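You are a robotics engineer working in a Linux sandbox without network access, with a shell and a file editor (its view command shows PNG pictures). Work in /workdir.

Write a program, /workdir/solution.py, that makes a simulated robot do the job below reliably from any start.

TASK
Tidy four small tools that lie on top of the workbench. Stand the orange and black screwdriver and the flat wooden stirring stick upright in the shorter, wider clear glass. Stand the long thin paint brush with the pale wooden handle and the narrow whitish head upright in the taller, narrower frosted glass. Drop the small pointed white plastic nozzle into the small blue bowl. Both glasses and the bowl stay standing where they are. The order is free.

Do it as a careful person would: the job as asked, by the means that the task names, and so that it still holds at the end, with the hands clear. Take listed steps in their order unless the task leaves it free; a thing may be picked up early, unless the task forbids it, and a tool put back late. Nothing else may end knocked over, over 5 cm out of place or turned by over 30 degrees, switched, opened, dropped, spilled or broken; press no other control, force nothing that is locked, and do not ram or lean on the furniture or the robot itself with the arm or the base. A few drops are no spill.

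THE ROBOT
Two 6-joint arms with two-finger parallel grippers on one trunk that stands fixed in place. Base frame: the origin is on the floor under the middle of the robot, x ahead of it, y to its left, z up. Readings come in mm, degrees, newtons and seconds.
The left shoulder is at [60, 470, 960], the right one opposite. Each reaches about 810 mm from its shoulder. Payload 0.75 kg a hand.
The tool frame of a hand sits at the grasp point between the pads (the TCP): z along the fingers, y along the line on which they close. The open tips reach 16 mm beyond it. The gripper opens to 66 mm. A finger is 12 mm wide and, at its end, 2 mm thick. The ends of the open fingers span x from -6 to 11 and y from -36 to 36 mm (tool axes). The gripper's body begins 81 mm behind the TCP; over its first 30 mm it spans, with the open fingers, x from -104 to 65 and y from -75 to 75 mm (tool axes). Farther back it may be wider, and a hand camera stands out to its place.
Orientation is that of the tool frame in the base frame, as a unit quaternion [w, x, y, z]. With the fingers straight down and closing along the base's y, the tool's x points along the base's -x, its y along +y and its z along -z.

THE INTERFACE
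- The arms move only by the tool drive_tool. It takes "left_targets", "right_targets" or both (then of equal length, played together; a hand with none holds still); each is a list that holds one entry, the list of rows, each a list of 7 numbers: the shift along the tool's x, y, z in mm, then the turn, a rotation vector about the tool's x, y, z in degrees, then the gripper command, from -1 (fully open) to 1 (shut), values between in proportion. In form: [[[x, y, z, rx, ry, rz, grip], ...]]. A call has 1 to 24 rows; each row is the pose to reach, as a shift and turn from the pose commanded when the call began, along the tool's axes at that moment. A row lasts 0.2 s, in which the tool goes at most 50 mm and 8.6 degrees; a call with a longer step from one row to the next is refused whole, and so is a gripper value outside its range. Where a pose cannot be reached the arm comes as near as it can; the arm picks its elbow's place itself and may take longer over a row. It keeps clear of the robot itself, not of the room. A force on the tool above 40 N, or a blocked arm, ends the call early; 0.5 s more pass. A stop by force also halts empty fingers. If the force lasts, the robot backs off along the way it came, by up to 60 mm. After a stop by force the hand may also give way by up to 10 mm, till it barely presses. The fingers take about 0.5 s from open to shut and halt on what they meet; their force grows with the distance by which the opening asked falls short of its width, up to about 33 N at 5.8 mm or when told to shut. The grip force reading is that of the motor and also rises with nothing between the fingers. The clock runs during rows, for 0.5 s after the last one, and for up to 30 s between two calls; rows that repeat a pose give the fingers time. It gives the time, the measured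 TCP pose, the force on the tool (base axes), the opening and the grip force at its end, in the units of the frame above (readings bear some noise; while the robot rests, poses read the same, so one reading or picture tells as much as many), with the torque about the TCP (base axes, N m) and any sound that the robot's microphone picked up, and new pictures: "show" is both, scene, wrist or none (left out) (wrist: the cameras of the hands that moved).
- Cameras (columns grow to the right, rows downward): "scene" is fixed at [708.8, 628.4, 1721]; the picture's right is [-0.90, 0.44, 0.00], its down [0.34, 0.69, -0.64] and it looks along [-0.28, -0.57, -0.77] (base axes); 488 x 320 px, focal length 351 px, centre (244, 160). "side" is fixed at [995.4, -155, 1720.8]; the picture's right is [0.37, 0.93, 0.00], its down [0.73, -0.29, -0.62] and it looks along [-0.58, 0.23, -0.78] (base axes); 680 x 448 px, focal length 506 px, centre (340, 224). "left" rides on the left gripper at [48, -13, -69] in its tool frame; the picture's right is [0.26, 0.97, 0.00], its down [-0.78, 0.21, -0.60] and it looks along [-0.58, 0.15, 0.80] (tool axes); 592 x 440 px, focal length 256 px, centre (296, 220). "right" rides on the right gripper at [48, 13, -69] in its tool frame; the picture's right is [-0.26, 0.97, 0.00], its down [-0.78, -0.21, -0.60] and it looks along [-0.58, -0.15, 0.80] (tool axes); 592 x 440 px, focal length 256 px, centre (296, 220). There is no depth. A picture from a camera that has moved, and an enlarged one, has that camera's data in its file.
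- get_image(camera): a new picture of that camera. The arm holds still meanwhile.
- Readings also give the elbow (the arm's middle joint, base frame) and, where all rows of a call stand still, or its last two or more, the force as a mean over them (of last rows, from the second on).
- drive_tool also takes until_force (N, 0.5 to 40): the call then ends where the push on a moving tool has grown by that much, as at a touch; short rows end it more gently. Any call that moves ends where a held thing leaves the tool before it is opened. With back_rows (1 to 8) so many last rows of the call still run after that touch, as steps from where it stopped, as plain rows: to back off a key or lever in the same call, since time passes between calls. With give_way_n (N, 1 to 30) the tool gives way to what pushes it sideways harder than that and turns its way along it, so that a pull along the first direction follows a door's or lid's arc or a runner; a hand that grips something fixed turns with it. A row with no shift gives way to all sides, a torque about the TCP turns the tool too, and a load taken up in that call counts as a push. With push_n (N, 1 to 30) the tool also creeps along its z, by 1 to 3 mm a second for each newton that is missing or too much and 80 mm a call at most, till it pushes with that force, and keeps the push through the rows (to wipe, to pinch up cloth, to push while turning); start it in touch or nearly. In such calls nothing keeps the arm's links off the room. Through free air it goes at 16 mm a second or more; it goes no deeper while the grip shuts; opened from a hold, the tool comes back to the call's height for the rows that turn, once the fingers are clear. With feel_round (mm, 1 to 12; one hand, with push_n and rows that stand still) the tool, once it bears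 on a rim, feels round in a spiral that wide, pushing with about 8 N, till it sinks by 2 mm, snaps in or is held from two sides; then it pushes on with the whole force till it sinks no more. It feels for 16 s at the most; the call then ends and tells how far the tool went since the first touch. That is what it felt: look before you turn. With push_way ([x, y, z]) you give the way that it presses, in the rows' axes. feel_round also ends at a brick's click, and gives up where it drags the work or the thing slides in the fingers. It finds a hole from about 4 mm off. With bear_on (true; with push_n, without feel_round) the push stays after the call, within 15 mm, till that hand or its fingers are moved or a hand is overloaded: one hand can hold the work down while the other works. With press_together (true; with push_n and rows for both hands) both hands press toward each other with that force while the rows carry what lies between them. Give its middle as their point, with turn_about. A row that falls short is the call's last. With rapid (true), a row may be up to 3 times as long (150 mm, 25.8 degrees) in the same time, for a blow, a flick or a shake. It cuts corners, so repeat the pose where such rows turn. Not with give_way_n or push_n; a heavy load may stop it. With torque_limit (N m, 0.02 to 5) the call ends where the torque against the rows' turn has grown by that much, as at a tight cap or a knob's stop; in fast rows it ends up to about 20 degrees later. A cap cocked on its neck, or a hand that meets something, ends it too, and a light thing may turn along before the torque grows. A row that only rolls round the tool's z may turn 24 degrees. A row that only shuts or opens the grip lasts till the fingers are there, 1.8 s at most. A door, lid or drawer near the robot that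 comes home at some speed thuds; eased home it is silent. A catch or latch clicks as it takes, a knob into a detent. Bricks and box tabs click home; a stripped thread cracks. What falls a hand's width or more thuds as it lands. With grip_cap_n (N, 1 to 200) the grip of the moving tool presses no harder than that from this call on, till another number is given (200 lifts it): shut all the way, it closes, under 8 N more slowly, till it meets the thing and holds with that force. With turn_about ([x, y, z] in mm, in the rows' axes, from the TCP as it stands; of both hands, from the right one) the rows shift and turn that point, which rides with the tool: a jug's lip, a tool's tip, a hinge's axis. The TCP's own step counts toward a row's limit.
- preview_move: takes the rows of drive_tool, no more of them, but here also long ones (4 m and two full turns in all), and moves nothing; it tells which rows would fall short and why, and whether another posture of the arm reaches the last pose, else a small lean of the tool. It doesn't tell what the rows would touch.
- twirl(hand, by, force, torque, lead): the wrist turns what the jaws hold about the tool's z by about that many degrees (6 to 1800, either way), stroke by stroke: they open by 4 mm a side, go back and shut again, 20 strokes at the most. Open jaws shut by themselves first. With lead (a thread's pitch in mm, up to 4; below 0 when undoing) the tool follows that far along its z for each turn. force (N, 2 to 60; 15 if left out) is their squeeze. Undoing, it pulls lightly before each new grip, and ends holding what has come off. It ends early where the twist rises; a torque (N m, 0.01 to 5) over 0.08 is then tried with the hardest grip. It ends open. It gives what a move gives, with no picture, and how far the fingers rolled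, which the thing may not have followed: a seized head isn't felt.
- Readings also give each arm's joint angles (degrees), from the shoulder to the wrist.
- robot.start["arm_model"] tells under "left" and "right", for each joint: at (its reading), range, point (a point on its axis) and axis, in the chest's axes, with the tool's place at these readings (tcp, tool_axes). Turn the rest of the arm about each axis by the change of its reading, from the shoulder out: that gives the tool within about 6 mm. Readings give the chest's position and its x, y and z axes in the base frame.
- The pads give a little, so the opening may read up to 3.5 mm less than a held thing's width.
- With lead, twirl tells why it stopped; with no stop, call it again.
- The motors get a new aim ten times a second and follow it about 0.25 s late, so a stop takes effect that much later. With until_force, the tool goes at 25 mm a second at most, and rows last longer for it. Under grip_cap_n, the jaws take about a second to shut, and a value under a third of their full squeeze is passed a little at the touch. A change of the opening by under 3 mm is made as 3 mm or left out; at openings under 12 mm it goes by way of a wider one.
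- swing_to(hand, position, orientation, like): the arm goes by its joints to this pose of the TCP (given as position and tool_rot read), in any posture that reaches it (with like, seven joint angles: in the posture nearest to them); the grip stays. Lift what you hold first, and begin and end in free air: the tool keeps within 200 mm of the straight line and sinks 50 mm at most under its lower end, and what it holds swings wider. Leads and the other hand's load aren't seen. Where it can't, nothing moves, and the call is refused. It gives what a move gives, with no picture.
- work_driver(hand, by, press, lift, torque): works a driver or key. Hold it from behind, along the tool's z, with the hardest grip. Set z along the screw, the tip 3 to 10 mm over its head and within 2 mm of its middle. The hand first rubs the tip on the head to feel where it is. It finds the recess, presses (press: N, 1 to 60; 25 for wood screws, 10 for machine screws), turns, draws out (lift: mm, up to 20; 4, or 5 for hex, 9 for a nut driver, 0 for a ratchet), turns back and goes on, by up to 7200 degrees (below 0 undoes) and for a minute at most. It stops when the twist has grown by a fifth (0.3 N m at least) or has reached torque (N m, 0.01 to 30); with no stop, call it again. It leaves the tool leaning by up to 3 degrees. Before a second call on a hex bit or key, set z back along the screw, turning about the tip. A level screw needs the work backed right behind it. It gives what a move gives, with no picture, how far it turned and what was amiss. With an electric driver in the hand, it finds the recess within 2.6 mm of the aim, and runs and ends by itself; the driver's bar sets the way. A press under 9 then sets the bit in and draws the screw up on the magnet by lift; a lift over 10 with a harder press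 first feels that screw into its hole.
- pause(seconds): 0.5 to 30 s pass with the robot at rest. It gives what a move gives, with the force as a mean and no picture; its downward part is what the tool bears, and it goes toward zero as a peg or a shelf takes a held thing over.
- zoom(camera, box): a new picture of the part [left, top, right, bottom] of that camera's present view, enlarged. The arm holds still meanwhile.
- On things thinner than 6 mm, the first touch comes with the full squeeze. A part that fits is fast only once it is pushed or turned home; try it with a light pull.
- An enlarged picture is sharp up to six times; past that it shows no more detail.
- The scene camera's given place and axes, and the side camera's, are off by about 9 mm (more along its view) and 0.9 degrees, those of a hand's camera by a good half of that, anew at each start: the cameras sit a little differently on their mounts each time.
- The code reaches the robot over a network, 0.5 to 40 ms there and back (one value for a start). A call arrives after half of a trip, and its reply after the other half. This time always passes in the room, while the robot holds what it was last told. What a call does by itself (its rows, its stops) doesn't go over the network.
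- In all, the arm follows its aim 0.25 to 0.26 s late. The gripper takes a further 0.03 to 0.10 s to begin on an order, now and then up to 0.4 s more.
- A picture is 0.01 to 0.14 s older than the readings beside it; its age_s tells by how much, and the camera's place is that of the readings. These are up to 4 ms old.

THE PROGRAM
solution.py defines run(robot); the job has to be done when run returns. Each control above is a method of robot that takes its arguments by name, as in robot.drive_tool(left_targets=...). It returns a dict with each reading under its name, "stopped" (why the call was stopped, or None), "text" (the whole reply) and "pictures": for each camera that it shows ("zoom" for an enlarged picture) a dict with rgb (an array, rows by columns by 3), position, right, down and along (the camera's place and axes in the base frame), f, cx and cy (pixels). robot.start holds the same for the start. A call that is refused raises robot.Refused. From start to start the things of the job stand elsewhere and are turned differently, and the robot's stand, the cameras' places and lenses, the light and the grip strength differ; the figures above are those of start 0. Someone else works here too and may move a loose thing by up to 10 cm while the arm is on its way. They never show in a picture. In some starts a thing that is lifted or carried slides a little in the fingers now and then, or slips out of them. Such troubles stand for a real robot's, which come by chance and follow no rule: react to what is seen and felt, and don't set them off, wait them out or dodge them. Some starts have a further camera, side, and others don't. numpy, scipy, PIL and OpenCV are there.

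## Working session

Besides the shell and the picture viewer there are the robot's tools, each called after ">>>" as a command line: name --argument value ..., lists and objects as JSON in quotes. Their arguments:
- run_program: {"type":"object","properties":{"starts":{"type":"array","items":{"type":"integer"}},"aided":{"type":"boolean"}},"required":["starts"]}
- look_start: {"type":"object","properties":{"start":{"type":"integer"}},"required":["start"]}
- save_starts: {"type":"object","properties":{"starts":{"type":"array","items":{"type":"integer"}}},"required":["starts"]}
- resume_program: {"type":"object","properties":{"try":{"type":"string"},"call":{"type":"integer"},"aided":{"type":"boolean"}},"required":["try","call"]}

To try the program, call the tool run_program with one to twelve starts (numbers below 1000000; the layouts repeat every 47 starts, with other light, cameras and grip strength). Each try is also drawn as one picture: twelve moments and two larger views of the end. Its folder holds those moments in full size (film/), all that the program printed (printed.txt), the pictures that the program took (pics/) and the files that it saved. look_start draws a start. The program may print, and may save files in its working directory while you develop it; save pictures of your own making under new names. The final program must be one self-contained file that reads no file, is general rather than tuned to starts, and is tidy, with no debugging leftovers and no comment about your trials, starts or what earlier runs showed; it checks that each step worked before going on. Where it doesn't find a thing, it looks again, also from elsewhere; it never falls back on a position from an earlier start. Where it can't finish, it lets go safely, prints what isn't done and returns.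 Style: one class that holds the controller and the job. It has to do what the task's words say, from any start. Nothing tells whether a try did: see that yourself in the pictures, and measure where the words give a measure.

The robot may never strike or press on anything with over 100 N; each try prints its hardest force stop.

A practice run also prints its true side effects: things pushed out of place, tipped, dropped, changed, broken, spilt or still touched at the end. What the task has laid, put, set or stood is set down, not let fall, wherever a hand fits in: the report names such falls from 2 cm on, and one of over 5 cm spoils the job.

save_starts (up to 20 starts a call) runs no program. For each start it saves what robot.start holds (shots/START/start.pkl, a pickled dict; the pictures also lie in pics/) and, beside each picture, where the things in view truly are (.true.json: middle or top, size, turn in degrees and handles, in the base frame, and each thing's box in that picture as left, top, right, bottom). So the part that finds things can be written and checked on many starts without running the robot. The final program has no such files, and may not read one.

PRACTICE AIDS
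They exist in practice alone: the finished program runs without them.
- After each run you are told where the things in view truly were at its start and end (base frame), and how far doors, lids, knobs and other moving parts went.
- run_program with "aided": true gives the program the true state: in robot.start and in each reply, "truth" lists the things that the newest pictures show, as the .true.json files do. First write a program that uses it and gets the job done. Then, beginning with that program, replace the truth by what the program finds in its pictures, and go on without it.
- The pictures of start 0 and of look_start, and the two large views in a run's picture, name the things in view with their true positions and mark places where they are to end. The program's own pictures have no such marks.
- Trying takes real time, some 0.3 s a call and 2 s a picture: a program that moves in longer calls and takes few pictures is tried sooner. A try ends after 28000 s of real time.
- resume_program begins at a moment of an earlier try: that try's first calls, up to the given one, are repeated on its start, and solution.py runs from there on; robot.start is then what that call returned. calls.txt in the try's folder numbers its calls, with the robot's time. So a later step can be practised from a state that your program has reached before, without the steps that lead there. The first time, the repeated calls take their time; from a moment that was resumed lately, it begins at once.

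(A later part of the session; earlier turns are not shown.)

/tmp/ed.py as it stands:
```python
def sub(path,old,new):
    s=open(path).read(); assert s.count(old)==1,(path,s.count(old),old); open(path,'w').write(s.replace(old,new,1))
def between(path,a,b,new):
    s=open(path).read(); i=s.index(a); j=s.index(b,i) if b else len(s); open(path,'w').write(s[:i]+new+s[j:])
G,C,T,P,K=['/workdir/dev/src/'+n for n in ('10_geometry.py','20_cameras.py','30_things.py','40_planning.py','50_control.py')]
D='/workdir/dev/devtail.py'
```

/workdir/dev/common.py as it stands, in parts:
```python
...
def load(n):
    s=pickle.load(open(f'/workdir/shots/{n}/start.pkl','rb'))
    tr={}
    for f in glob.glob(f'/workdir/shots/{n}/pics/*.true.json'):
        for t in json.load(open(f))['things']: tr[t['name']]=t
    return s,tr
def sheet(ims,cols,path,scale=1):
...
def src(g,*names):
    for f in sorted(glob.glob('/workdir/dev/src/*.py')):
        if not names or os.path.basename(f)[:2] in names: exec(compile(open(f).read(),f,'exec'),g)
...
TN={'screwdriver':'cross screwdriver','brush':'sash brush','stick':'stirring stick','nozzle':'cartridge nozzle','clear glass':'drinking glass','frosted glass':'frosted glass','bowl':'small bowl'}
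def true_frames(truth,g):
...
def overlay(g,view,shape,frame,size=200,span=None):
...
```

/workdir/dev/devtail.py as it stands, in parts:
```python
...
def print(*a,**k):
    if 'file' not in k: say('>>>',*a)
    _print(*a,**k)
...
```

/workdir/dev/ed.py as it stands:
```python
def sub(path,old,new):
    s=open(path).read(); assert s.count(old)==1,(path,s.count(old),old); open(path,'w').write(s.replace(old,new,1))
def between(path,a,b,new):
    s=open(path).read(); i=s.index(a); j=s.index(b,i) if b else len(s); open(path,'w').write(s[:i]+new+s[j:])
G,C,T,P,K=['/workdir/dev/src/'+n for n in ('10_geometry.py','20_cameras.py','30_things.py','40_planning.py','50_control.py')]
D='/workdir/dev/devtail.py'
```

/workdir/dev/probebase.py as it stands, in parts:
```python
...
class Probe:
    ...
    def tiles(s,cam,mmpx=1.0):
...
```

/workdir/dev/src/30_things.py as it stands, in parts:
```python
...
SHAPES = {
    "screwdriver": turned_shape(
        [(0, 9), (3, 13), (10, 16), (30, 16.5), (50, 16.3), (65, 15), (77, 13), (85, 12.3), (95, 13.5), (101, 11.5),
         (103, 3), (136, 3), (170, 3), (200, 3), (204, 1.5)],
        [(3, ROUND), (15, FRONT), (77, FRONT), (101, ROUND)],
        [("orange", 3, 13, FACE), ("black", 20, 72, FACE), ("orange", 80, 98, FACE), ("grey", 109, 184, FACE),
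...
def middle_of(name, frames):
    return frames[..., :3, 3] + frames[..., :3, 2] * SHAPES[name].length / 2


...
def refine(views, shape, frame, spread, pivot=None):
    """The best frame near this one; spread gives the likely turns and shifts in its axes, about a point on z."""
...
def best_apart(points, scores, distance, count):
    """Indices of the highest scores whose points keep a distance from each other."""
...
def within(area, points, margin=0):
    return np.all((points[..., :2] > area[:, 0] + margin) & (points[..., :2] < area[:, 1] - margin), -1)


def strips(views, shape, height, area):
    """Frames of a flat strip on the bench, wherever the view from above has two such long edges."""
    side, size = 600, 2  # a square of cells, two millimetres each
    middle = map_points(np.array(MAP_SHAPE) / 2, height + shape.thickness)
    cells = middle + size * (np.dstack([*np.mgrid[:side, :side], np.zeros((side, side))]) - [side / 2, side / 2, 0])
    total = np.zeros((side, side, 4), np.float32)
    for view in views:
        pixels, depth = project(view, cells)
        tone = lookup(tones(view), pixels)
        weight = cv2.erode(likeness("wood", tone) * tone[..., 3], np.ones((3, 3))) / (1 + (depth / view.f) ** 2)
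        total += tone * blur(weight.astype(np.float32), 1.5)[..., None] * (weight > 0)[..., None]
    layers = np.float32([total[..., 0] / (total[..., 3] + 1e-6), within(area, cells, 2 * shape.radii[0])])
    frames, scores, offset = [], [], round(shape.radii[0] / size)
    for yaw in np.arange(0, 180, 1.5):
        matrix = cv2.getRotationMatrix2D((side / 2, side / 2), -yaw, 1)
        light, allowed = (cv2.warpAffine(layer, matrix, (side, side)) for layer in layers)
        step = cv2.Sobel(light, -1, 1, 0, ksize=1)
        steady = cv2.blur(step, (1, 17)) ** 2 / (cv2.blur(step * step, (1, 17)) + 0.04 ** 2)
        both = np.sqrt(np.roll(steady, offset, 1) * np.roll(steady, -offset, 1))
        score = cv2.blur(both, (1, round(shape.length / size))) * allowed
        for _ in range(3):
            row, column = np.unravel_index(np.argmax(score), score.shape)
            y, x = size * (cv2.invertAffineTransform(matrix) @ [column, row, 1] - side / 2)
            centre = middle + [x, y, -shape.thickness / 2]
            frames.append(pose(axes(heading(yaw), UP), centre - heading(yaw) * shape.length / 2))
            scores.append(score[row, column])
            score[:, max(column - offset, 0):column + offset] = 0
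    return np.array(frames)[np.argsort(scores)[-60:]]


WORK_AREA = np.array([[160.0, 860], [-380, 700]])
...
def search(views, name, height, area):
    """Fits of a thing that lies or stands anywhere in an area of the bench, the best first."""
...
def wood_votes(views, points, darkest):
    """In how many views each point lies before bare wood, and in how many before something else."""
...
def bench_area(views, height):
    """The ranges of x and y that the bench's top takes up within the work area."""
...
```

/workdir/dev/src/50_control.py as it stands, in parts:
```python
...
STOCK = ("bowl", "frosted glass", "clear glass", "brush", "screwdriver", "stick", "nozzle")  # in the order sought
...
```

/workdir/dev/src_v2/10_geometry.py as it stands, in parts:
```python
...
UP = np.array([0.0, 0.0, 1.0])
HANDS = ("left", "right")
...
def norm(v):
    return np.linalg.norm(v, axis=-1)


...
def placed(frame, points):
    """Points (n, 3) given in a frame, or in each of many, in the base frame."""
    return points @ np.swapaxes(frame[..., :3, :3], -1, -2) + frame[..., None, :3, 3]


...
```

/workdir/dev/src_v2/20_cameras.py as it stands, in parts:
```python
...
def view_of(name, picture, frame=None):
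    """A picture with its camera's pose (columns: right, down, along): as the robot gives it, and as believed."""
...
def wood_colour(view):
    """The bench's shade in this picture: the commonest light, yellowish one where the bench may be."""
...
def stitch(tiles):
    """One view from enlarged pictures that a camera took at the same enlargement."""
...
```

View /workdir/dev/a.png

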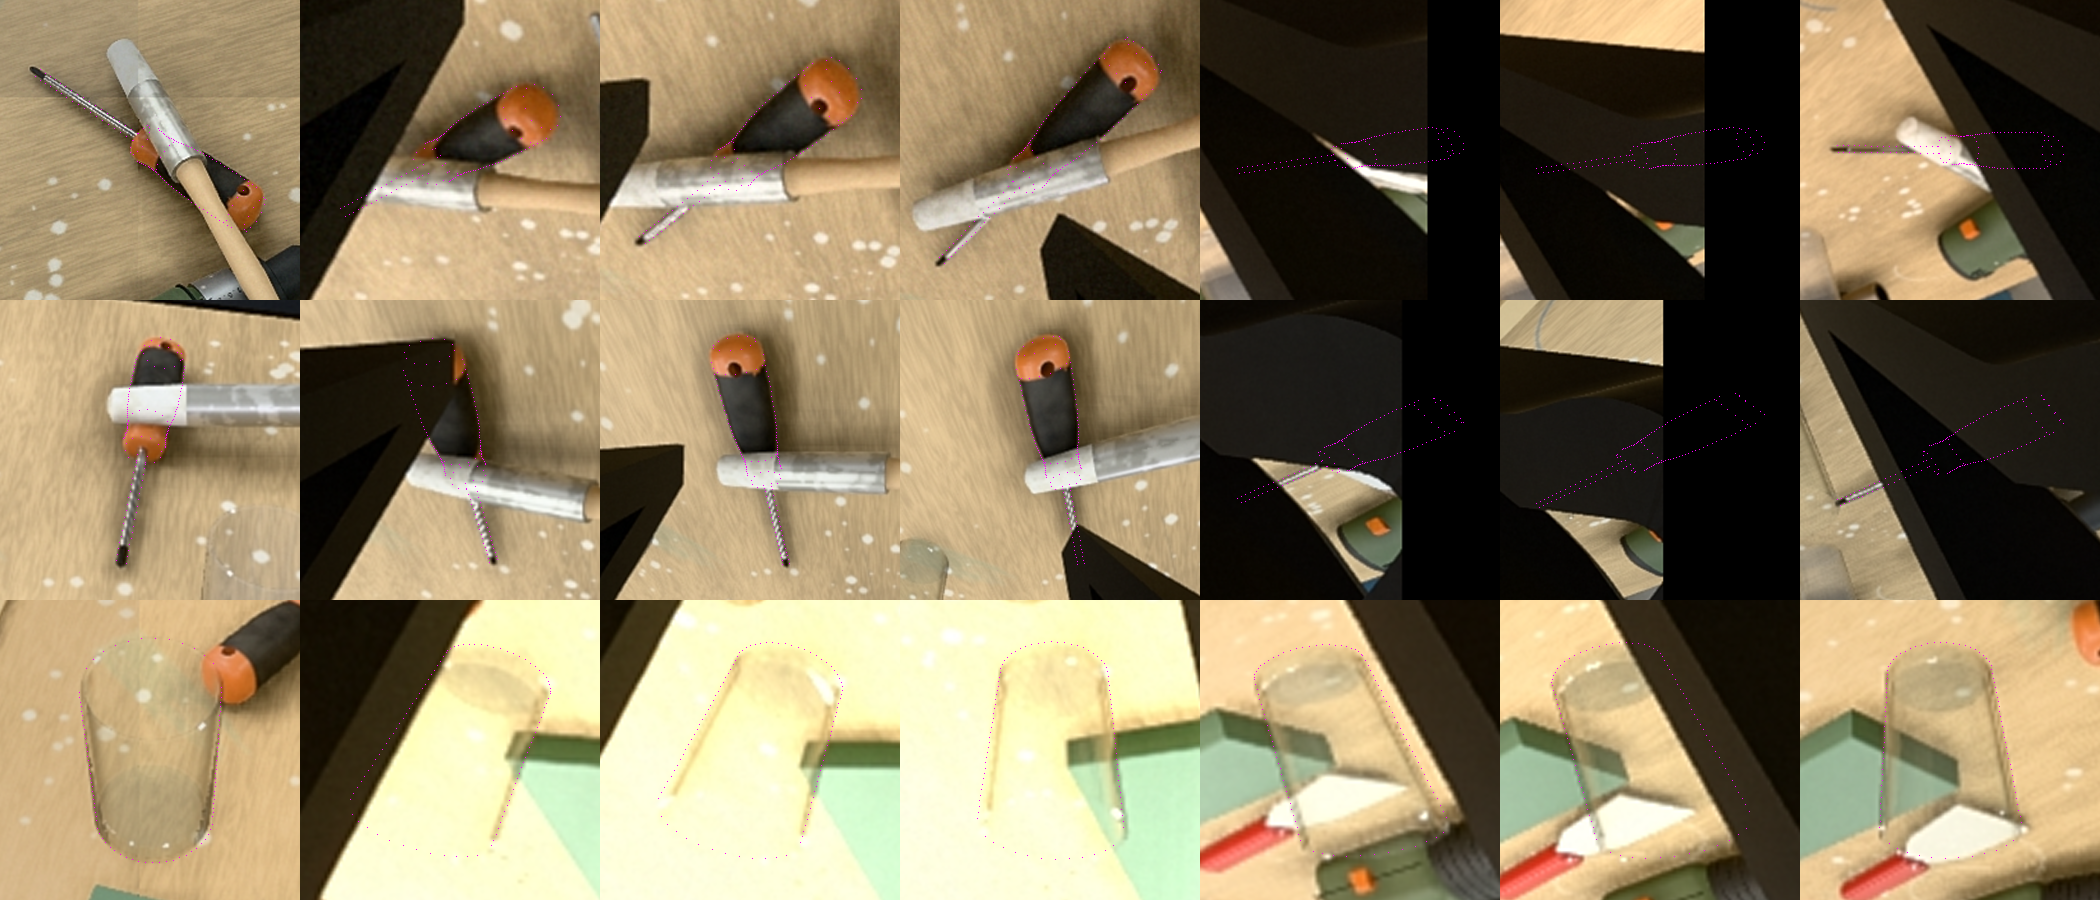

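```bash
cd /workdir/dev && cp -r src src_v3 && cat t_glass.py && python - <<'E'
from ed import *
between(C,'def stitch(tiles):','def measured_mount','''def stitch(tiles):
    """One view from enlarged pictures that a camera took at the same enlargement, each with its own exposure."""
    centre = np.max([tile.centre for tile in tiles], 0)
    corners = [np.round(centre - tile.centre).astype(int) + 1 for tile in tiles]
    rows, columns = tiles[0].rgb.shape[:2]
    right, bottom = np.max(corners, 0)
    rgb = np.zeros((bottom + rows, right + columns, 3), np.float32)
    for tile, (left, top) in zip(tiles, corners):
        old = np.concatenate([rgb[top:top + rows, left - 1], rgb[top - 1, left:left + columns]])
        new = np.concatenate([tile.rgb[:, 0], tile.rgb[0]])
        seam = (old > 25) & (new > 25) & (new < 250)
        gain = np.median(old[seam] / new[seam]) if seam.any() else 1.0
        rgb[top:top + rows, left:left + columns] = tile.rgb * gain
    view = Record(**{**vars(tiles[0]), "rgb": rgb[1:, 1:].copy(), "centre": centre, "cache": {}})
    view.wood = wood_colour(view)
    return view


''')
E
ls ../runs/015_start68/pics | head -30
```

```text
import sys,re
from common import *
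src(globals())
def cases():
    for d in sorted(glob.glob('/workdir/runs/01[2-9]_start*')):
        n=int(d.split('start')[1]); tr=load(n%47)[1]
        k=pickle.load(open(d+'/k000_survey.pkl','rb')); yield d[-11:],[v for v in k['views'] if v.name!='side'],k['height'],tr
if __name__=='__main__':
    out={}
    for i,(tag,V,H,tr) in enumerate(cases()):
        if i%2!=int(sys.argv[1]): continue
        area=bench_area(V,H); s=tag; c={}
        for name in ('frosted glass','clear glass'):
            fits=search(V,name,H,area); c[name]=[f.frame for f in fits]; s+=' | '
            for f in fits:
                who=[w[0].upper() for w in ('frosted glass','clear glass') if norm(f.frame[:2,3]-tr[TN[w]]['centre'][:2])<22]
                s+=' %s %2.0f/%.2f'%((who+['-'])[0],f.score,f.quality)
        print(s,flush=True); out[tag]=c
    pickle.dump(out,open(f'/tmp/glass{sys.argv[1]}.pkl','wb'))
000_left.json
000_left.png
000_right.json
000_right.png
000_scene.json
000_scene.png
000_side.json
000_side.png
003_zoom.json
003_zoom.png
004_zoom.json
004_zoom.png
005_zoom.json
005_zoom.png
006_zoom.json
006_zoom.png
007_zoom.json
007_zoom.png
008_zoom.json
008_zoom.png
011_left.json
011_left.png
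013_left.json
013_left.png
015_left.json
015_left.png
019_right.json
019_right.png
021_right.json
021_right.png
```

```bash
cd /workdir/dev && cat ../runs/015_start68/pics/003_zoom.json | head -c 600; cat > t_st.py <<'E'
from common import *
src(globals())
def restitch(d):
    tiles=[]
    for f in sorted(glob.glob(d+'/pics/00*_zoom.json')+glob.glob(d+'/pics/01*_zoom.json')):
        j=json.load(open(f)); j['rgb']=cv2.imread(f[:-4]+'png')[...,::-1]; tiles.append(view_of('x',j))
    groups={}
    for t in tiles: groups.setdefault(t.rgb.shape,[]).append(t)
    return [stitch(g) for g in groups.values()]
if __name__=='__main__':
  ims=[]
  for n in ('015_start68','015_start23','015_start22','013_start3'):
    for v in restitch('../runs/'+n):
        print(n,v.rgb.shape,v.wood.round(2).tolist(),v.rgb.max()); ims.append(cv2.resize(v.rgb.clip(0,255).astype(np.uint8),(660,440),interpolation=cv2.INTER_AREA))
  sheet(ims,3,'a.png')
E
python t_st.py
```

```text
{"position": [283.4, 790.4, 1622.6], "right": [-0.9877, -0.1564, 0.0], "down": [-0.1055, 0.6664, -0.7381], "along": [0.1154, -0.729, -0.6747], "f": 958.2, "cx": 719.8, "cy": 473.9, "age_s": 0.116}015_start68 (953, 974, 3) [5.53000020980835, 0.20000000298023224, 0.05000000074505806] 322.56412
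015_start23 (640, 976, 3) [5.449999809265137, 0.3799999952316284, 0.1599999964237213] 297.40845
015_start22 (953, 974, 3) [5.449999809265137, 0.3100000023841858, 0.11999999731779099] 363.3939
013_start3 (953, 1457, 3) [5.119999885559082, 0.2800000011920929, 0.11999999731779099] 255.0
013_start3 (896, 1360, 3) [5.360000133514404, 0.25999999046325684, 0.11999999731779099] 262.28574
```

View /workdir/dev/a.png

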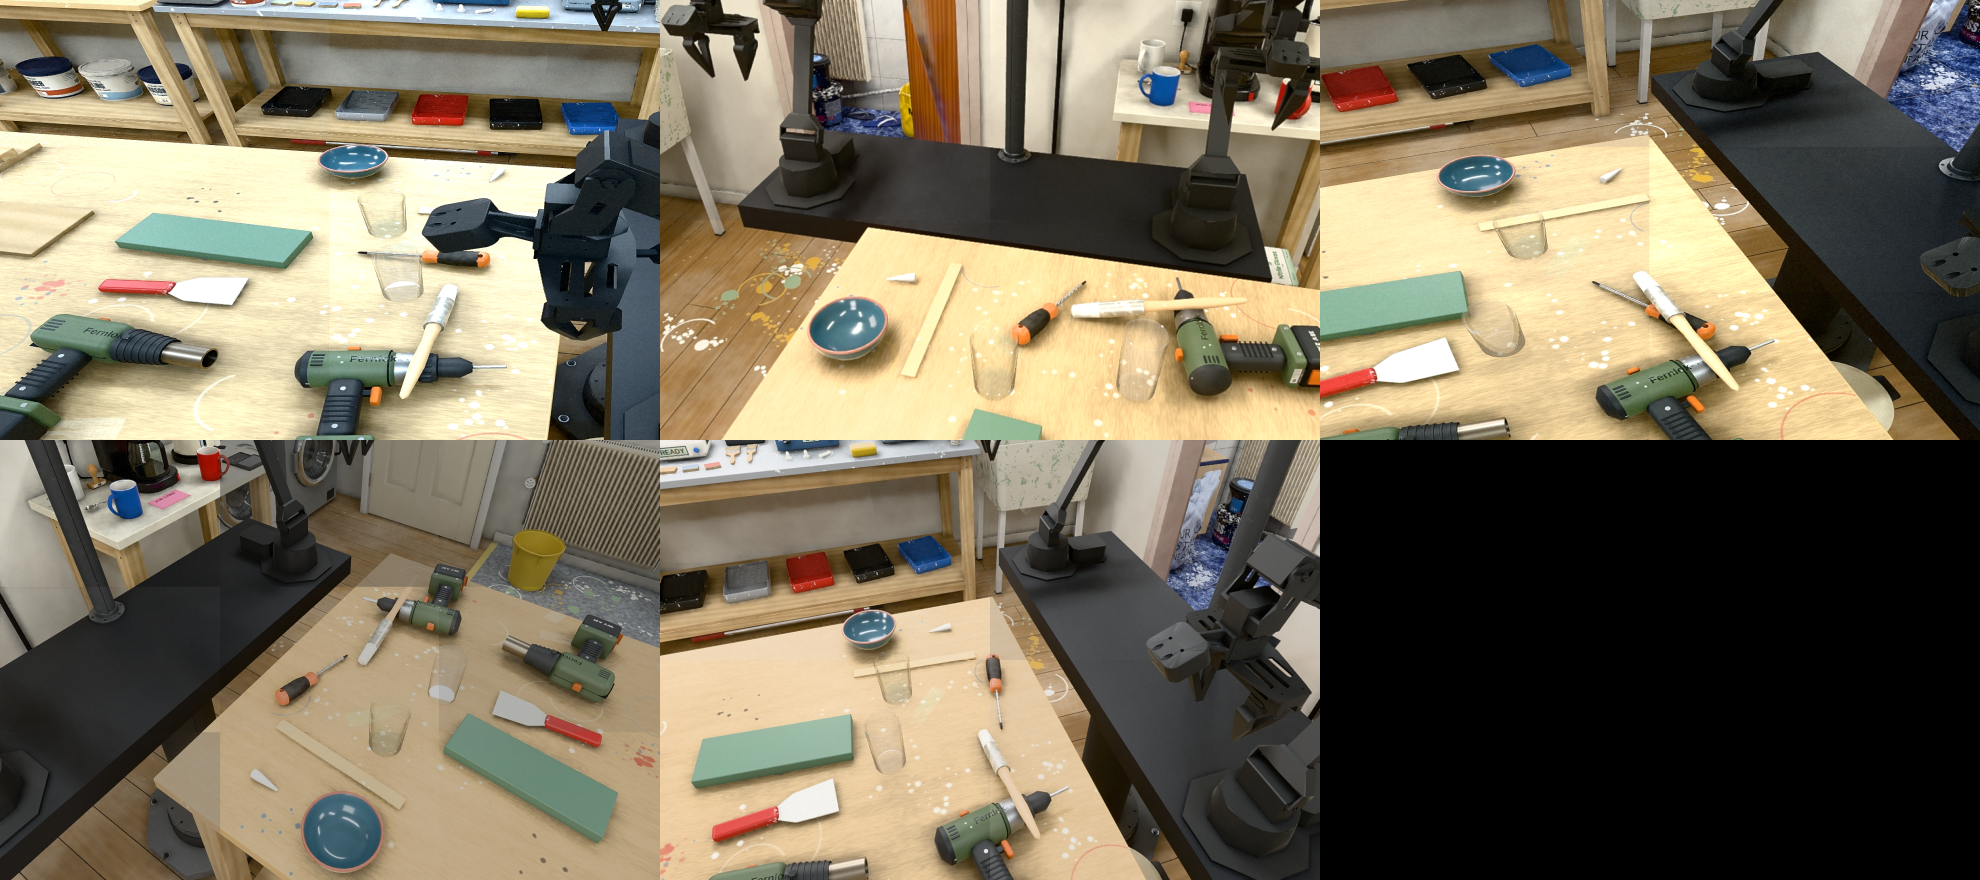

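```bash
cd /workdir/dev && python - <<'E'
from ed import *
sub(C,'''        new = np.concatenate([tile.rgb[:, 0], tile.rgb[0]])
        seam = (old > 25) & (new > 25) & (new < 250)
        gain = np.median(old[seam] / new[seam]) if seam.any() else 1.0
        rgb[top:top + rows, left:left + columns] = tile.rgb * gain
''','''        new = np.concatenate([tile.rgb[:, 0], tile.rgb[0]])
        weight = (old * new) ** 2 * (new < 252)  # the seam is to vanish where it is as light as the bench
        rgb[top:top + rows, left:left + columns] = tile.rgb * (np.sum(weight * old) + 1) / (np.sum(weight * new) + 1)
''')
E
python t_st.py
```

```text
015_start68 (953, 974, 3) [5.510000228881836, 0.20000000298023224, 0.05000000074505806] 310.35144
015_start23 (640, 976, 3) [5.389999866485596, 0.3799999952316284, 0.1599999964237213] 282.17212
015_start22 (953, 974, 3) [5.380000114440918, 0.3100000023841858, 0.11999999731779099] 320.0791
013_start3 (953, 1457, 3) [5.25, 0.2800000011920929, 0.11999999731779099] 255.0
013_start3 (896, 1360, 3) [5.360000133514404, 0.25, 0.11999999731779099] 261.6623
```

View /workdir/dev/a.png

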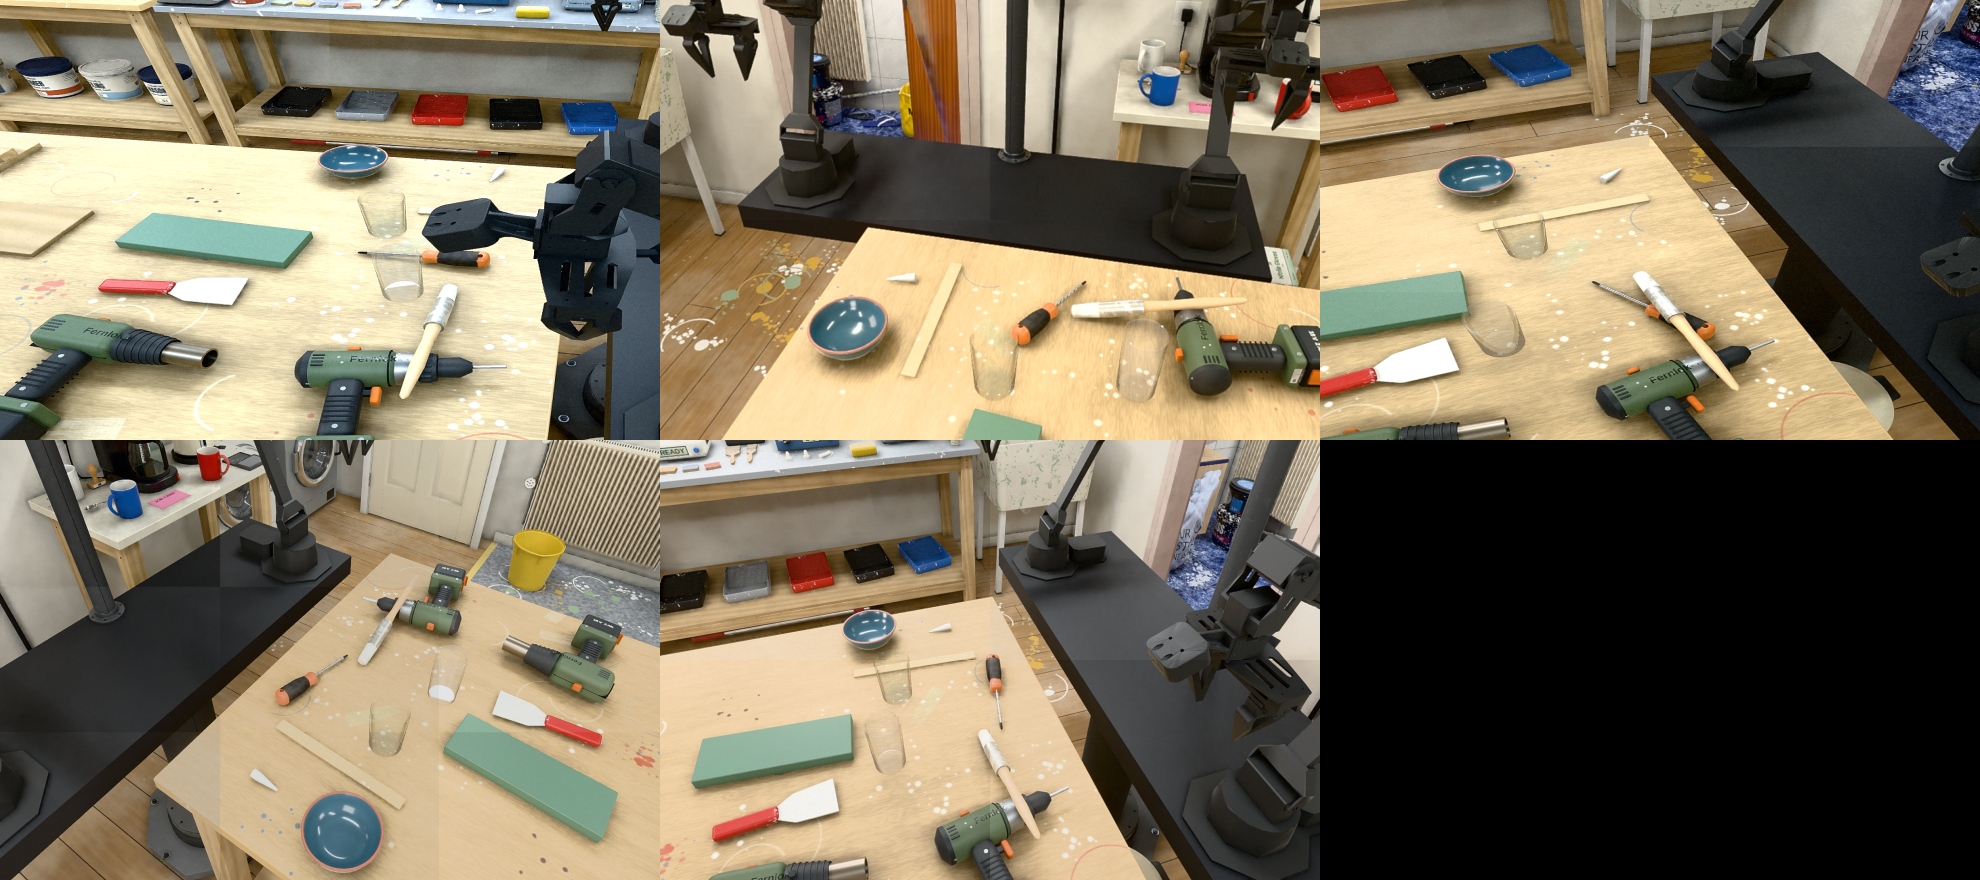

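```bash
cd /workdir/dev && cat > t_stats.py <<'E'
import sys
from common import *
src(globals())
from t_st import restitch
def cases():
    for d in sorted(glob.glob('/workdir/runs/01[2-9]_start*')):
        n=int(d.split('start')[1]); tr=load(n%47)[1]
        k=pickle.load(open(d+'/k000_survey.pkl','rb')); V=k['views']
        for v in V:
            if v.name not in HANDS: v.wood=wood_colour(v)
        yield d.split('/')[-1],[v for v in V if v.name!='side'],k['height'],tr
if __name__=='__main__':
    out=[]
    for i,(tag,V,H,tr) in enumerate(cases()):
        if i%2!=int(sys.argv[1]): continue
        area=bench_area(V,H); print(tag,area[:,0],flush=True)
        for sub,W in (('all',V),('few',[V[0]]+[v for v in V if v.name=='left'][1:2]+[v for v in V if v.name=='right'][1:2])):
          for name in STOCK:
            for f in search(W,name,H,area if name=='stick' else WORK_AREA):
                m=middle_of(name,f.frame); d={k:norm(m[:2]-tr[TN[k]]['centre'][:2]) for k in STOCK}
                out.append((tag,sub,name,d[name],min(d,key=d.get),min(d.values()),f.quality,f.seen,f.score,m,f.frame,bool(within(area,m))))
        pickle.dump(out,open(f'/tmp/stats{sys.argv[1]}.pkl','wb'))
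E
export OMP_NUM_THREADS=1; (python t_stats.py 0 > /tmp/s0.txt &); timeout 575 python t_stats.py 1 > /tmp/s1.txt; cat /tmp/s0.txt /tmp/s1.txt | tr '\n' ';'
```

```text
012_start1 [ 248. -232.];012_start4 [ 296. -284.];013_start0 [ 300. -280.];013_start11 [ 300. -280.];013_start2 [ 300. -232.];013_start6 [ 300. -232.];013_start8 [ 304. -280.];014_start13 [ 296. -228.];014_start15 [ 304. -280.];014_start17 [ 300. -284.];014_start51 [ 300. -280.];015_start103 [ 252. -180.];015_start20 [ 252. -228.];015_start23 [ 256. -232.];015_start61 [ 300. -232.];015_start63 [ 252. -232.];012_start21 [ 248. -196.];012_start5 [ 204. -228.];013_start10 [ 308. -184.];013_start12 [ 300. -232.];013_start3 [ 300. -284.];013_start7 [ 252. -228.];013_start9 [ 252. -180.];014_start14 [ 296. -240.];014_start16 [ 252. -232.];014_start18 [ 252. -184.];014_start56 [ 248. -180.];015_start19 [ 252. -232.];015_start22 [ 300. -276.];015_start25 [ 252. -184.];015_start62 [ 304. -280.];015_start68 [ 252. -228.];
```

```bash
cd /workdir/dev && sleep 45; cat > t_stats2.py <<'E'
from common import *
src(globals())
R=pickle.load(open('/tmp/stats0.pkl','rb'))+pickle.load(open('/tmp/stats1.pkl','rb'))
print(len(R))
for name in STOCK:
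  for sub in ('all','few'):
    best={}
    for r in R:
        if r[2]==name and r[1]==sub and r[3]<10: best[r[0]]=max(best.get(r[0],(0,0)),(r[6],r[7]))
    tags={r[0] for r in R}
    T=sorted((best.get(t,(0,0)),t[4:]) for t in tags)[:5]
    F=sorted([(r[6],r[7],r[0][9:],r[4][:5] if r[5]<40 else r[9][:2].round(-1).astype(int).tolist(),r[11]) for r in R if r[2]==name and r[1]==sub and r[3]>40],key=lambda x:-x[0])[:5]
    print(name,sub,'TRUE',' '.join('%.2f/%.1f(%s)'%(*a,t[5:]) for a,t in T)); print('      FALSE',' '.join('%.2f/%.1f(%s %s%s)'%(a,b,c,d,'' if e else ' out') for a,b,c,d,e in F))
E
python t_stats2.py
```

```text
1792
bowl all TRUE 0.77/4.1(2) 0.78/4.1(6) 0.80/4.0(11) 0.80/4.2(14) 0.81/4.4(8)
      FALSE 
bowl few TRUE 0.77/2.1(6) 0.78/2.1(17) 0.79/2.1(0) 0.79/2.0(16) 0.79/2.1(1)
      FALSE 
frosted glass all TRUE 0.40/3.6(23) 0.41/3.2(22) 0.45/3.2(3) 0.50/2.9(20) 0.51/2.9(63)
      FALSE 0.42/0.7(15 [770, -360] out) 0.41/1.2(22 [840, 520]) 0.36/4.6(13 clear) 0.35/4.1(22 clear) 0.35/3.3(10 clear)
frosted glass few TRUE 0.00/0.0(23) 0.47/1.4(3) 0.49/1.7(22) 0.53/1.5(4) 0.53/1.5(1)
      FALSE 0.57/0.3(62 [810, -310] out) 0.56/0.3(62 [790, -310] out) 0.55/0.2(18 [800, -280] out) 0.55/0.3(3 [830, -310] out) 0.54/0.4(16 [850, -280] out)
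clear glass all TRUE 0.30/3.8(23) 0.52/2.8(2) 0.56/2.4(9) 0.58/2.4(11) 0.59/3.5(6)
      FALSE 0.45/1.6(13 [740, 440]) 0.40/2.8(56 frost) 0.37/1.9(11 [740, 390]) 0.37/2.0(4 [730, 390]) 0.36/2.9(16 frost)
clear glass few TRUE 0.33/1.7(23) 0.52/1.3(2) 0.53/0.8(11) 0.54/0.9(63) 0.58/1.6(21)
      FALSE 0.50/0.5(17 [740, -310] out) 0.49/0.4(23 [200, 660] out) 0.46/0.4(0 [670, 470]) 0.45/0.3(23 [170, 680] out) 0.45/0.5(23 [750, 420])
brush all TRUE 0.00/0.0(3) 0.66/3.7(6) 0.68/3.5(23) 0.68/3.5(0) 0.68/3.3(17)
      FALSE 0.45/3.8(23 [820, 240]) 0.42/4.1(23 [660, 250]) 0.39/4.3(4 [860, 200] out) 0.38/4.1(17 [870, 220] out) 0.38/4.7(3 [710, 210])
brush few TRUE 0.00/0.0(14) 0.67/1.9(23) 0.67/1.7(17) 0.67/1.9(6) 0.67/1.7(11)
      FALSE 0.34/2.2(14 [730, 240]) 0.33/2.0(14 [880, 280] out) 0.32/2.0(14 [880, 290] out) 0.32/2.1(14 [720, 260])
screwdriver all TRUE 0.00/0.0(20) 0.42/4.1(22) 0.51/3.4(12) 0.57/3.2(68) 0.58/3.1(56)
      FALSE 0.53/2.0(5 [210, 140]) 0.52/1.6(56 [820, 540]) 0.48/2.0(5 [210, 150]) 0.47/2.0(5 [210, 130]) 0.46/2.7(7 [290, 250])
screwdriver few TRUE 0.40/1.9(22) 0.48/1.8(20) 0.52/1.3(68) 0.59/1.8(12) 0.59/1.5(4)
      FALSE 0.69/0.5(13 [910, -320] out) 0.68/0.5(13 [820, -330] out) 0.64/0.5(13 [720, -320] out) 0.62/0.5(22 [880, -410] out) 0.56/0.4(56 [750, 500])
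stick all TRUE 0.00/0.0(68) 0.64/3.8(25) 0.65/3.5(14) 0.66/3.7(6) 0.67/3.6(18)
      FALSE 0.59/2.9(11 [810, 350]) 0.56/3.1(23 [770, 390]) 0.56/3.0(11 [820, 350]) 0.56/3.0(23 [800, 400]) 0.55/3.6(51 [830, 330])
stick few TRUE 0.00/0.0(68) 0.63/1.6(6) 0.64/1.7(18) 0.64/1.6(14) 0.64/1.7(25)
      FALSE 0.52/1.1(11 [830, 350]) 0.52/1.6(21 brush) 0.50/1.1(11 [800, 340]) 0.49/1.3(0 [830, 350]) 0.49/1.1(13 [830, 390])
nozzle all TRUE 0.78/6.9(6) 0.83/8.2(4) 0.83/4.9(5) 0.84/5.0(23) 0.84/5.7(51)
      FALSE 0.60/5.8(6 [470, 250]) 0.59/6.6(10 [480, 300]) 0.57/5.8(8 [470, 200]) 0.57/5.1(16 [420, 250]) 0.56/5.7(21 [420, 250])
nozzle few TRUE 0.77/2.1(103) 0.80/2.8(6) 0.81/3.2(23) 0.81/2.8(9) 0.82/3.8(4)
      FALSE 0.78/1.5(9 [700, 510]) 0.76/1.5(103 [690, 520]) 0.75/1.6(9 [700, 510]) 0.55/2.9(6 [470, 250]) 0.55/2.8(16 [410, 250])
```

```bash
cd /workdir/dev && cat > t_dbg2.py <<'E'
import sys
from t_stats import *
for tag,V,H,tr in cases():
    if tag not in sys.argv[1:]: continue
    name='stick'; F=true_frames(list(tr.values()),globals())[name]
    f=refine(V,SHAPES[name],F,(1.5,.3,0,.7,4,15)); print(f.quality,f.score,f.seen,middle_of(name,f.frame))
    area=bench_area(V,H)
    for A in (area,WORK_AREA):
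        fr=strips(V,SHAPES[name],H,A); m=middle_of(name,fr); d=norm(m-middle_of(name,f.frame)); print(np.round(d[::-1]).astype(int))
        for g in search(V,name,H,A): print('search %.2f %.0f %.1f'%(g.quality,g.score,g.seen),middle_of(name,g.frame),g.frame[:3,2])
    sheet([overlay(globals(),v,SHAPES[name],f.frame,400,span=None) for v in V[:8]],4,'a.png')
E
OMP_NUM_THREADS=1 python t_dbg2.py 015_start68
```

```text
0.5814757055050715 42.007654160261154 2.430113577683057 [376.6 -13.7 882.6]
[  3   8   4 482 376 390 475 403 389 384 560 397 571   7 437 394 568 387 392 492 362 570 424 388 394 386 568 565 391 566 569 398 547 563 562 549 378 373 398 390 557 481 551 402 389 388 563 560 377 392 561 623 498 623
 391 498 470 562 544 543]
search 0.45 47 3.6 [761.8 395.9 883. ] [-1.   0.1  0. ]
search 0.47 40 2.9 [432.3 355.8 882.9] [0.1 1.  0. ]
search 0.43 48 3.8 [791.3 386.8 882.6] [-1.   0.2  0. ]
search 0.44 46 3.6 [761.1 398.  882.8] [-1.   0.2  0. ]
[  3   8 307   4 360 689 371 688 482 690 376 461 390 475 521 372 356 403 492 389 384 560 397 571   7 437 394 568 387 392 492 362 570 424 388 394 386 350 568 565 391 509 566 569 398 563 688 562 549 378 347 373 398 390
 557 551 402 389 388 563]
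search 0.45 47 3.6 [761.8 395.9 883. ] [-1.   0.1  0. ]
search 0.47 40 2.9 [432.3 355.8 882.9] [0.1 1.  0. ]
search 0.43 48 3.8 [791.3 386.8 882.6] [-1.   0.2  0. ]
search 0.44 46 3.6 [761.1 398.  882.8] [-1.   0.2  0. ]
```

View /workdir/dev/a.png

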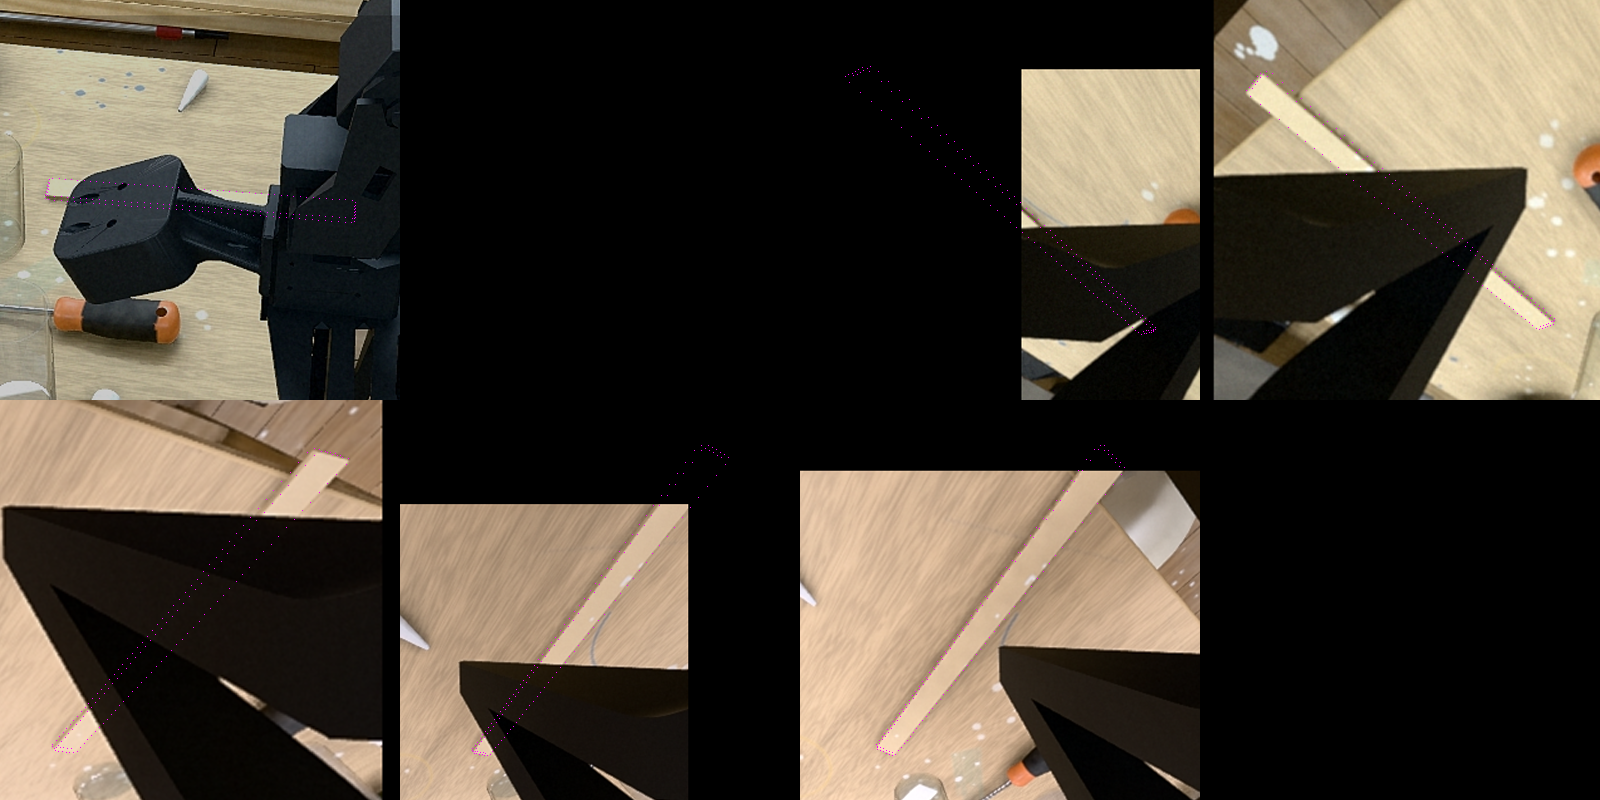

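```bash
cd /workdir/dev && python - <<'E'
from ed import *
sub(T,'''    return np.array(frames)[np.argsort(scores)[-60:]]
''','''    frames = np.array(frames)
    bare, covered = wood_votes(views, placed(frames, np.outer(shape.heights, UP)), -0.45)
    return frames[best_apart(np.arange(len(frames))[:, None], scores * np.mean(bare > covered, 1) ** 2, 1, 25)]
''')
E
cat > t_stats3.py <<'E'
import sys
from t_stats import *
for i,(tag,V,H,tr) in enumerate(cases()):
    if i%2!=int(sys.argv[1]): continue
    area=bench_area(V,H); s=tag[9:]
    for W in (V,[V[0]]+[v for v in V if v.name=='left'][1:2]+[v for v in V if v.name=='right'][1:2]):
        s+=' |'
        for f in search(W,'stick',H,area):
            m=middle_of('stick',f.frame); d=norm(m[:2]-tr[TN['stick']]['centre'][:2])
            bare,covered=wood_votes(W,placed(f.frame,np.outer(SHAPES['stick'].heights,UP)),-.45)
            s+=' %s%.0f/%.1f/%d'%('T' if d<12 else 't' if d<60 else '-',100*f.quality,f.seen,(bare>covered).sum())
    print(s,flush=True)
E
export OMP_NUM_THREADS=1; (python t_stats3.py 0 > /tmp/s0.txt &); python t_stats3.py 1 > /tmp/s1.txt; sleep 5; cat /tmp/s0.txt /tmp/s1.txt
```

```text
1 | T69/3.8/9 -48/3.6/7 -47/3.5/5 -39/4.7/9 | T69/1.8/8 t53/1.7/9 -33/2.2/9 -30/1.6/7
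4 | T73/3.5/9 T73/3.5/9 -51/2.8/5 -45/2.9/8 | T72/1.6/9 T72/1.6/9 -39/1.2/6 -31/1.7/8
0 | T71/3.4/9 T71/3.4/9 -49/3.3/8 -46/3.2/8 | T68/1.6/9 T68/1.6/9 -41/1.4/5 -40/1.5/6
11 | T70/3.4/9 T70/3.4/9 -56/3.1/6 -55/3.1/6 | T71/1.5/9 T71/1.5/9 T71/1.5/9 T71/1.5/9
2 | T69/4.3/9 -46/3.1/8 -42/2.8/8 -40/2.9/8 | T68/2.4/9 T68/2.4/9 -35/1.8/5 -33/1.7/7
6 | T66/3.7/9 T66/3.6/9 -46/2.7/6 -35/3.1/6 | T63/1.6/8 T63/1.6/9 -23/1.5/5 -22/1.6/8
8 | T74/3.6/8 T74/3.6/8 -50/3.8/6 -42/4.0/6 | T67/1.6/8 T66/1.6/8 -48/1.5/8 -42/1.8/5
13 | T73/3.3/9 T73/3.3/9 -52/2.6/4 -49/2.8/7 | T70/1.4/9 T69/1.4/9 -49/1.1/6 -46/1.0/5
15 | T72/3.9/8 -49/3.9/5 -48/3.9/6 -44/4.2/7 | T72/1.8/9 -43/2.0/4 -33/2.0/7 -32/2.1/8
17 | T70/3.5/8 T70/3.5/8 -48/3.7/6 -47/3.6/6 | T69/1.6/8 T68/1.6/8 -39/1.8/6 -28/2.0/7
51 | T76/3.4/9 T76/3.4/9 -52/3.7/6 -50/3.4/8 | T75/1.7/9 T74/1.7/9 -46/1.6/5 -38/1.6/6
103 | T76/4.6/9 -53/4.1/5 -50/3.8/4 -44/4.7/9 | T76/1.9/9 -42/2.2/9 -38/2.1/9 -38/2.1/9
20 | T71/3.5/9 -44/3.0/6 -39/3.1/8 -38/2.9/6 | T69/1.6/9 T66/1.6/9 -30/1.2/8 -28/1.2/7
23 | T68/3.6/9 T68/3.6/9 -56/3.1/7 -52/3.2/8 | T70/1.6/9 T69/1.6/9 -47/1.2/7 -38/1.2/8
61 | T70/3.6/9 T69/3.6/9 -49/3.6/5 -43/3.7/5 | T65/1.6/9 T65/1.6/9 -37/1.7/6 -33/1.7/6
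63 | T72/3.2/9 T72/3.2/9 -42/3.1/6 -39/3.0/7 | T70/1.4/9 T69/1.4/9 T68/1.4/9 t25/1.5/9
21 | T68/3.0/9 -45/3.6/5 -41/3.9/6 -41/3.7/7 | T67/1.3/9 t60/1.2/7 -36/2.2/9 -37/1.8/6
5 | T71/3.3/9 T71/3.3/9 -42/3.9/6 -37/3.7/6 | T69/1.6/9 T68/1.6/9 -36/1.5/8 -28/1.7/7
10 | T69/3.6/9 T69/3.6/9 -48/3.1/6 -43/3.8/9 | T67/1.7/9 T67/1.7/9 -34/1.6/9 -28/1.5/4
12 | T68/3.3/9 -51/3.7/5 -50/3.8/6 -50/3.8/6 | T66/1.5/9 -34/1.8/7 -32/1.9/7 -32/1.8/7
3 | T71/3.4/9 -47/3.2/6 -43/3.4/9 -42/3.4/8 | T68/1.6/8 -38/1.9/7 -37/1.9/5 -37/1.8/8
7 | T73/3.3/9 -47/3.8/5 -41/3.7/5 -35/4.5/9 | T73/1.5/9 -37/2.0/7 -35/2.0/7 -35/1.9/6
9 | T75/4.2/9 T75/4.2/9 -43/4.6/9 -46/3.7/5 | T71/1.8/9 -42/2.1/9 -38/2.1/9 -29/1.8/8
14 | T66/3.5/9 T65/3.5/9 -36/3.4/7 -35/3.5/4 | T64/1.6/9 T64/1.6/9 -32/1.7/6 -32/1.7/6
16 | T71/3.0/9 T71/3.0/9 -48/3.1/6 t42/3.1/9 | T70/1.4/9 T69/1.4/9 t43/1.4/9 t42/1.4/8
18 | T67/3.6/9 T67/3.6/9 -45/3.3/7 -40/3.3/7 | T64/1.7/9 T64/1.7/9 -37/1.9/9 -27/1.3/6
56 | T74/4.6/9 T73/4.6/9 -49/3.2/5 -39/3.6/8 | T72/1.9/8 T72/1.9/9 -32/2.0/9 -31/2.0/9
19 | T73/3.2/9 -52/3.6/5 -49/3.8/5 -42/4.2/9 | T71/1.5/9 -40/1.4/5 -37/1.6/9 -35/1.4/4
22 | T74/3.5/9 T74/3.5/9 T73/3.5/9 -47/3.5/4 | T71/1.5/9 T71/1.5/9 -35/1.7/8 -34/1.8/8
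25 | T64/3.8/9 T64/3.8/9 -52/3.7/6 -42/4.6/9 | T64/1.7/9 T64/1.7/9 -43/2.1/9 -47/1.3/5
62 | T76/3.7/9 -50/4.4/5 -46/4.4/6 -45/4.4/5 | T75/1.7/9 -42/2.2/5 -40/2.1/5 -36/2.2/7
68 | T58/2.4/7 -44/4.0/5 -44/3.9/6 -41/3.7/4 | -32/2.2/9 -31/1.9/9 -30/1.9/6 -29/1.9/6
```

```bash
cd /workdir/dev && cat > t_dbg2.py <<'E'
import sys
from t_stats import *
ims=[]
for tag,V,H,tr in cases():
    if tag not in sys.argv[1:]: continue
    name='stick'; area=bench_area(V,H)
    for g in search(V,name,H,area):
        m=middle_of(name,g.frame)
        if norm(m[:2]-tr[TN['stick']]['centre'][:2])>60:
            print('%.2f'%g.quality,m); ims+=[overlay(globals(),v,SHAPES[name],g.frame,280,span=None) for v in V[:7]]; break
sheet(ims,7,'a.png')
E
OMP_NUM_THREADS=1 python t_dbg2.py 015_start23 013_start11 014_start51
```

```text
0.56 [824.6 333.7 882.6]
0.52 [821.3 321.6 883.8]
0.56 [772.3 394.2 883. ]
```

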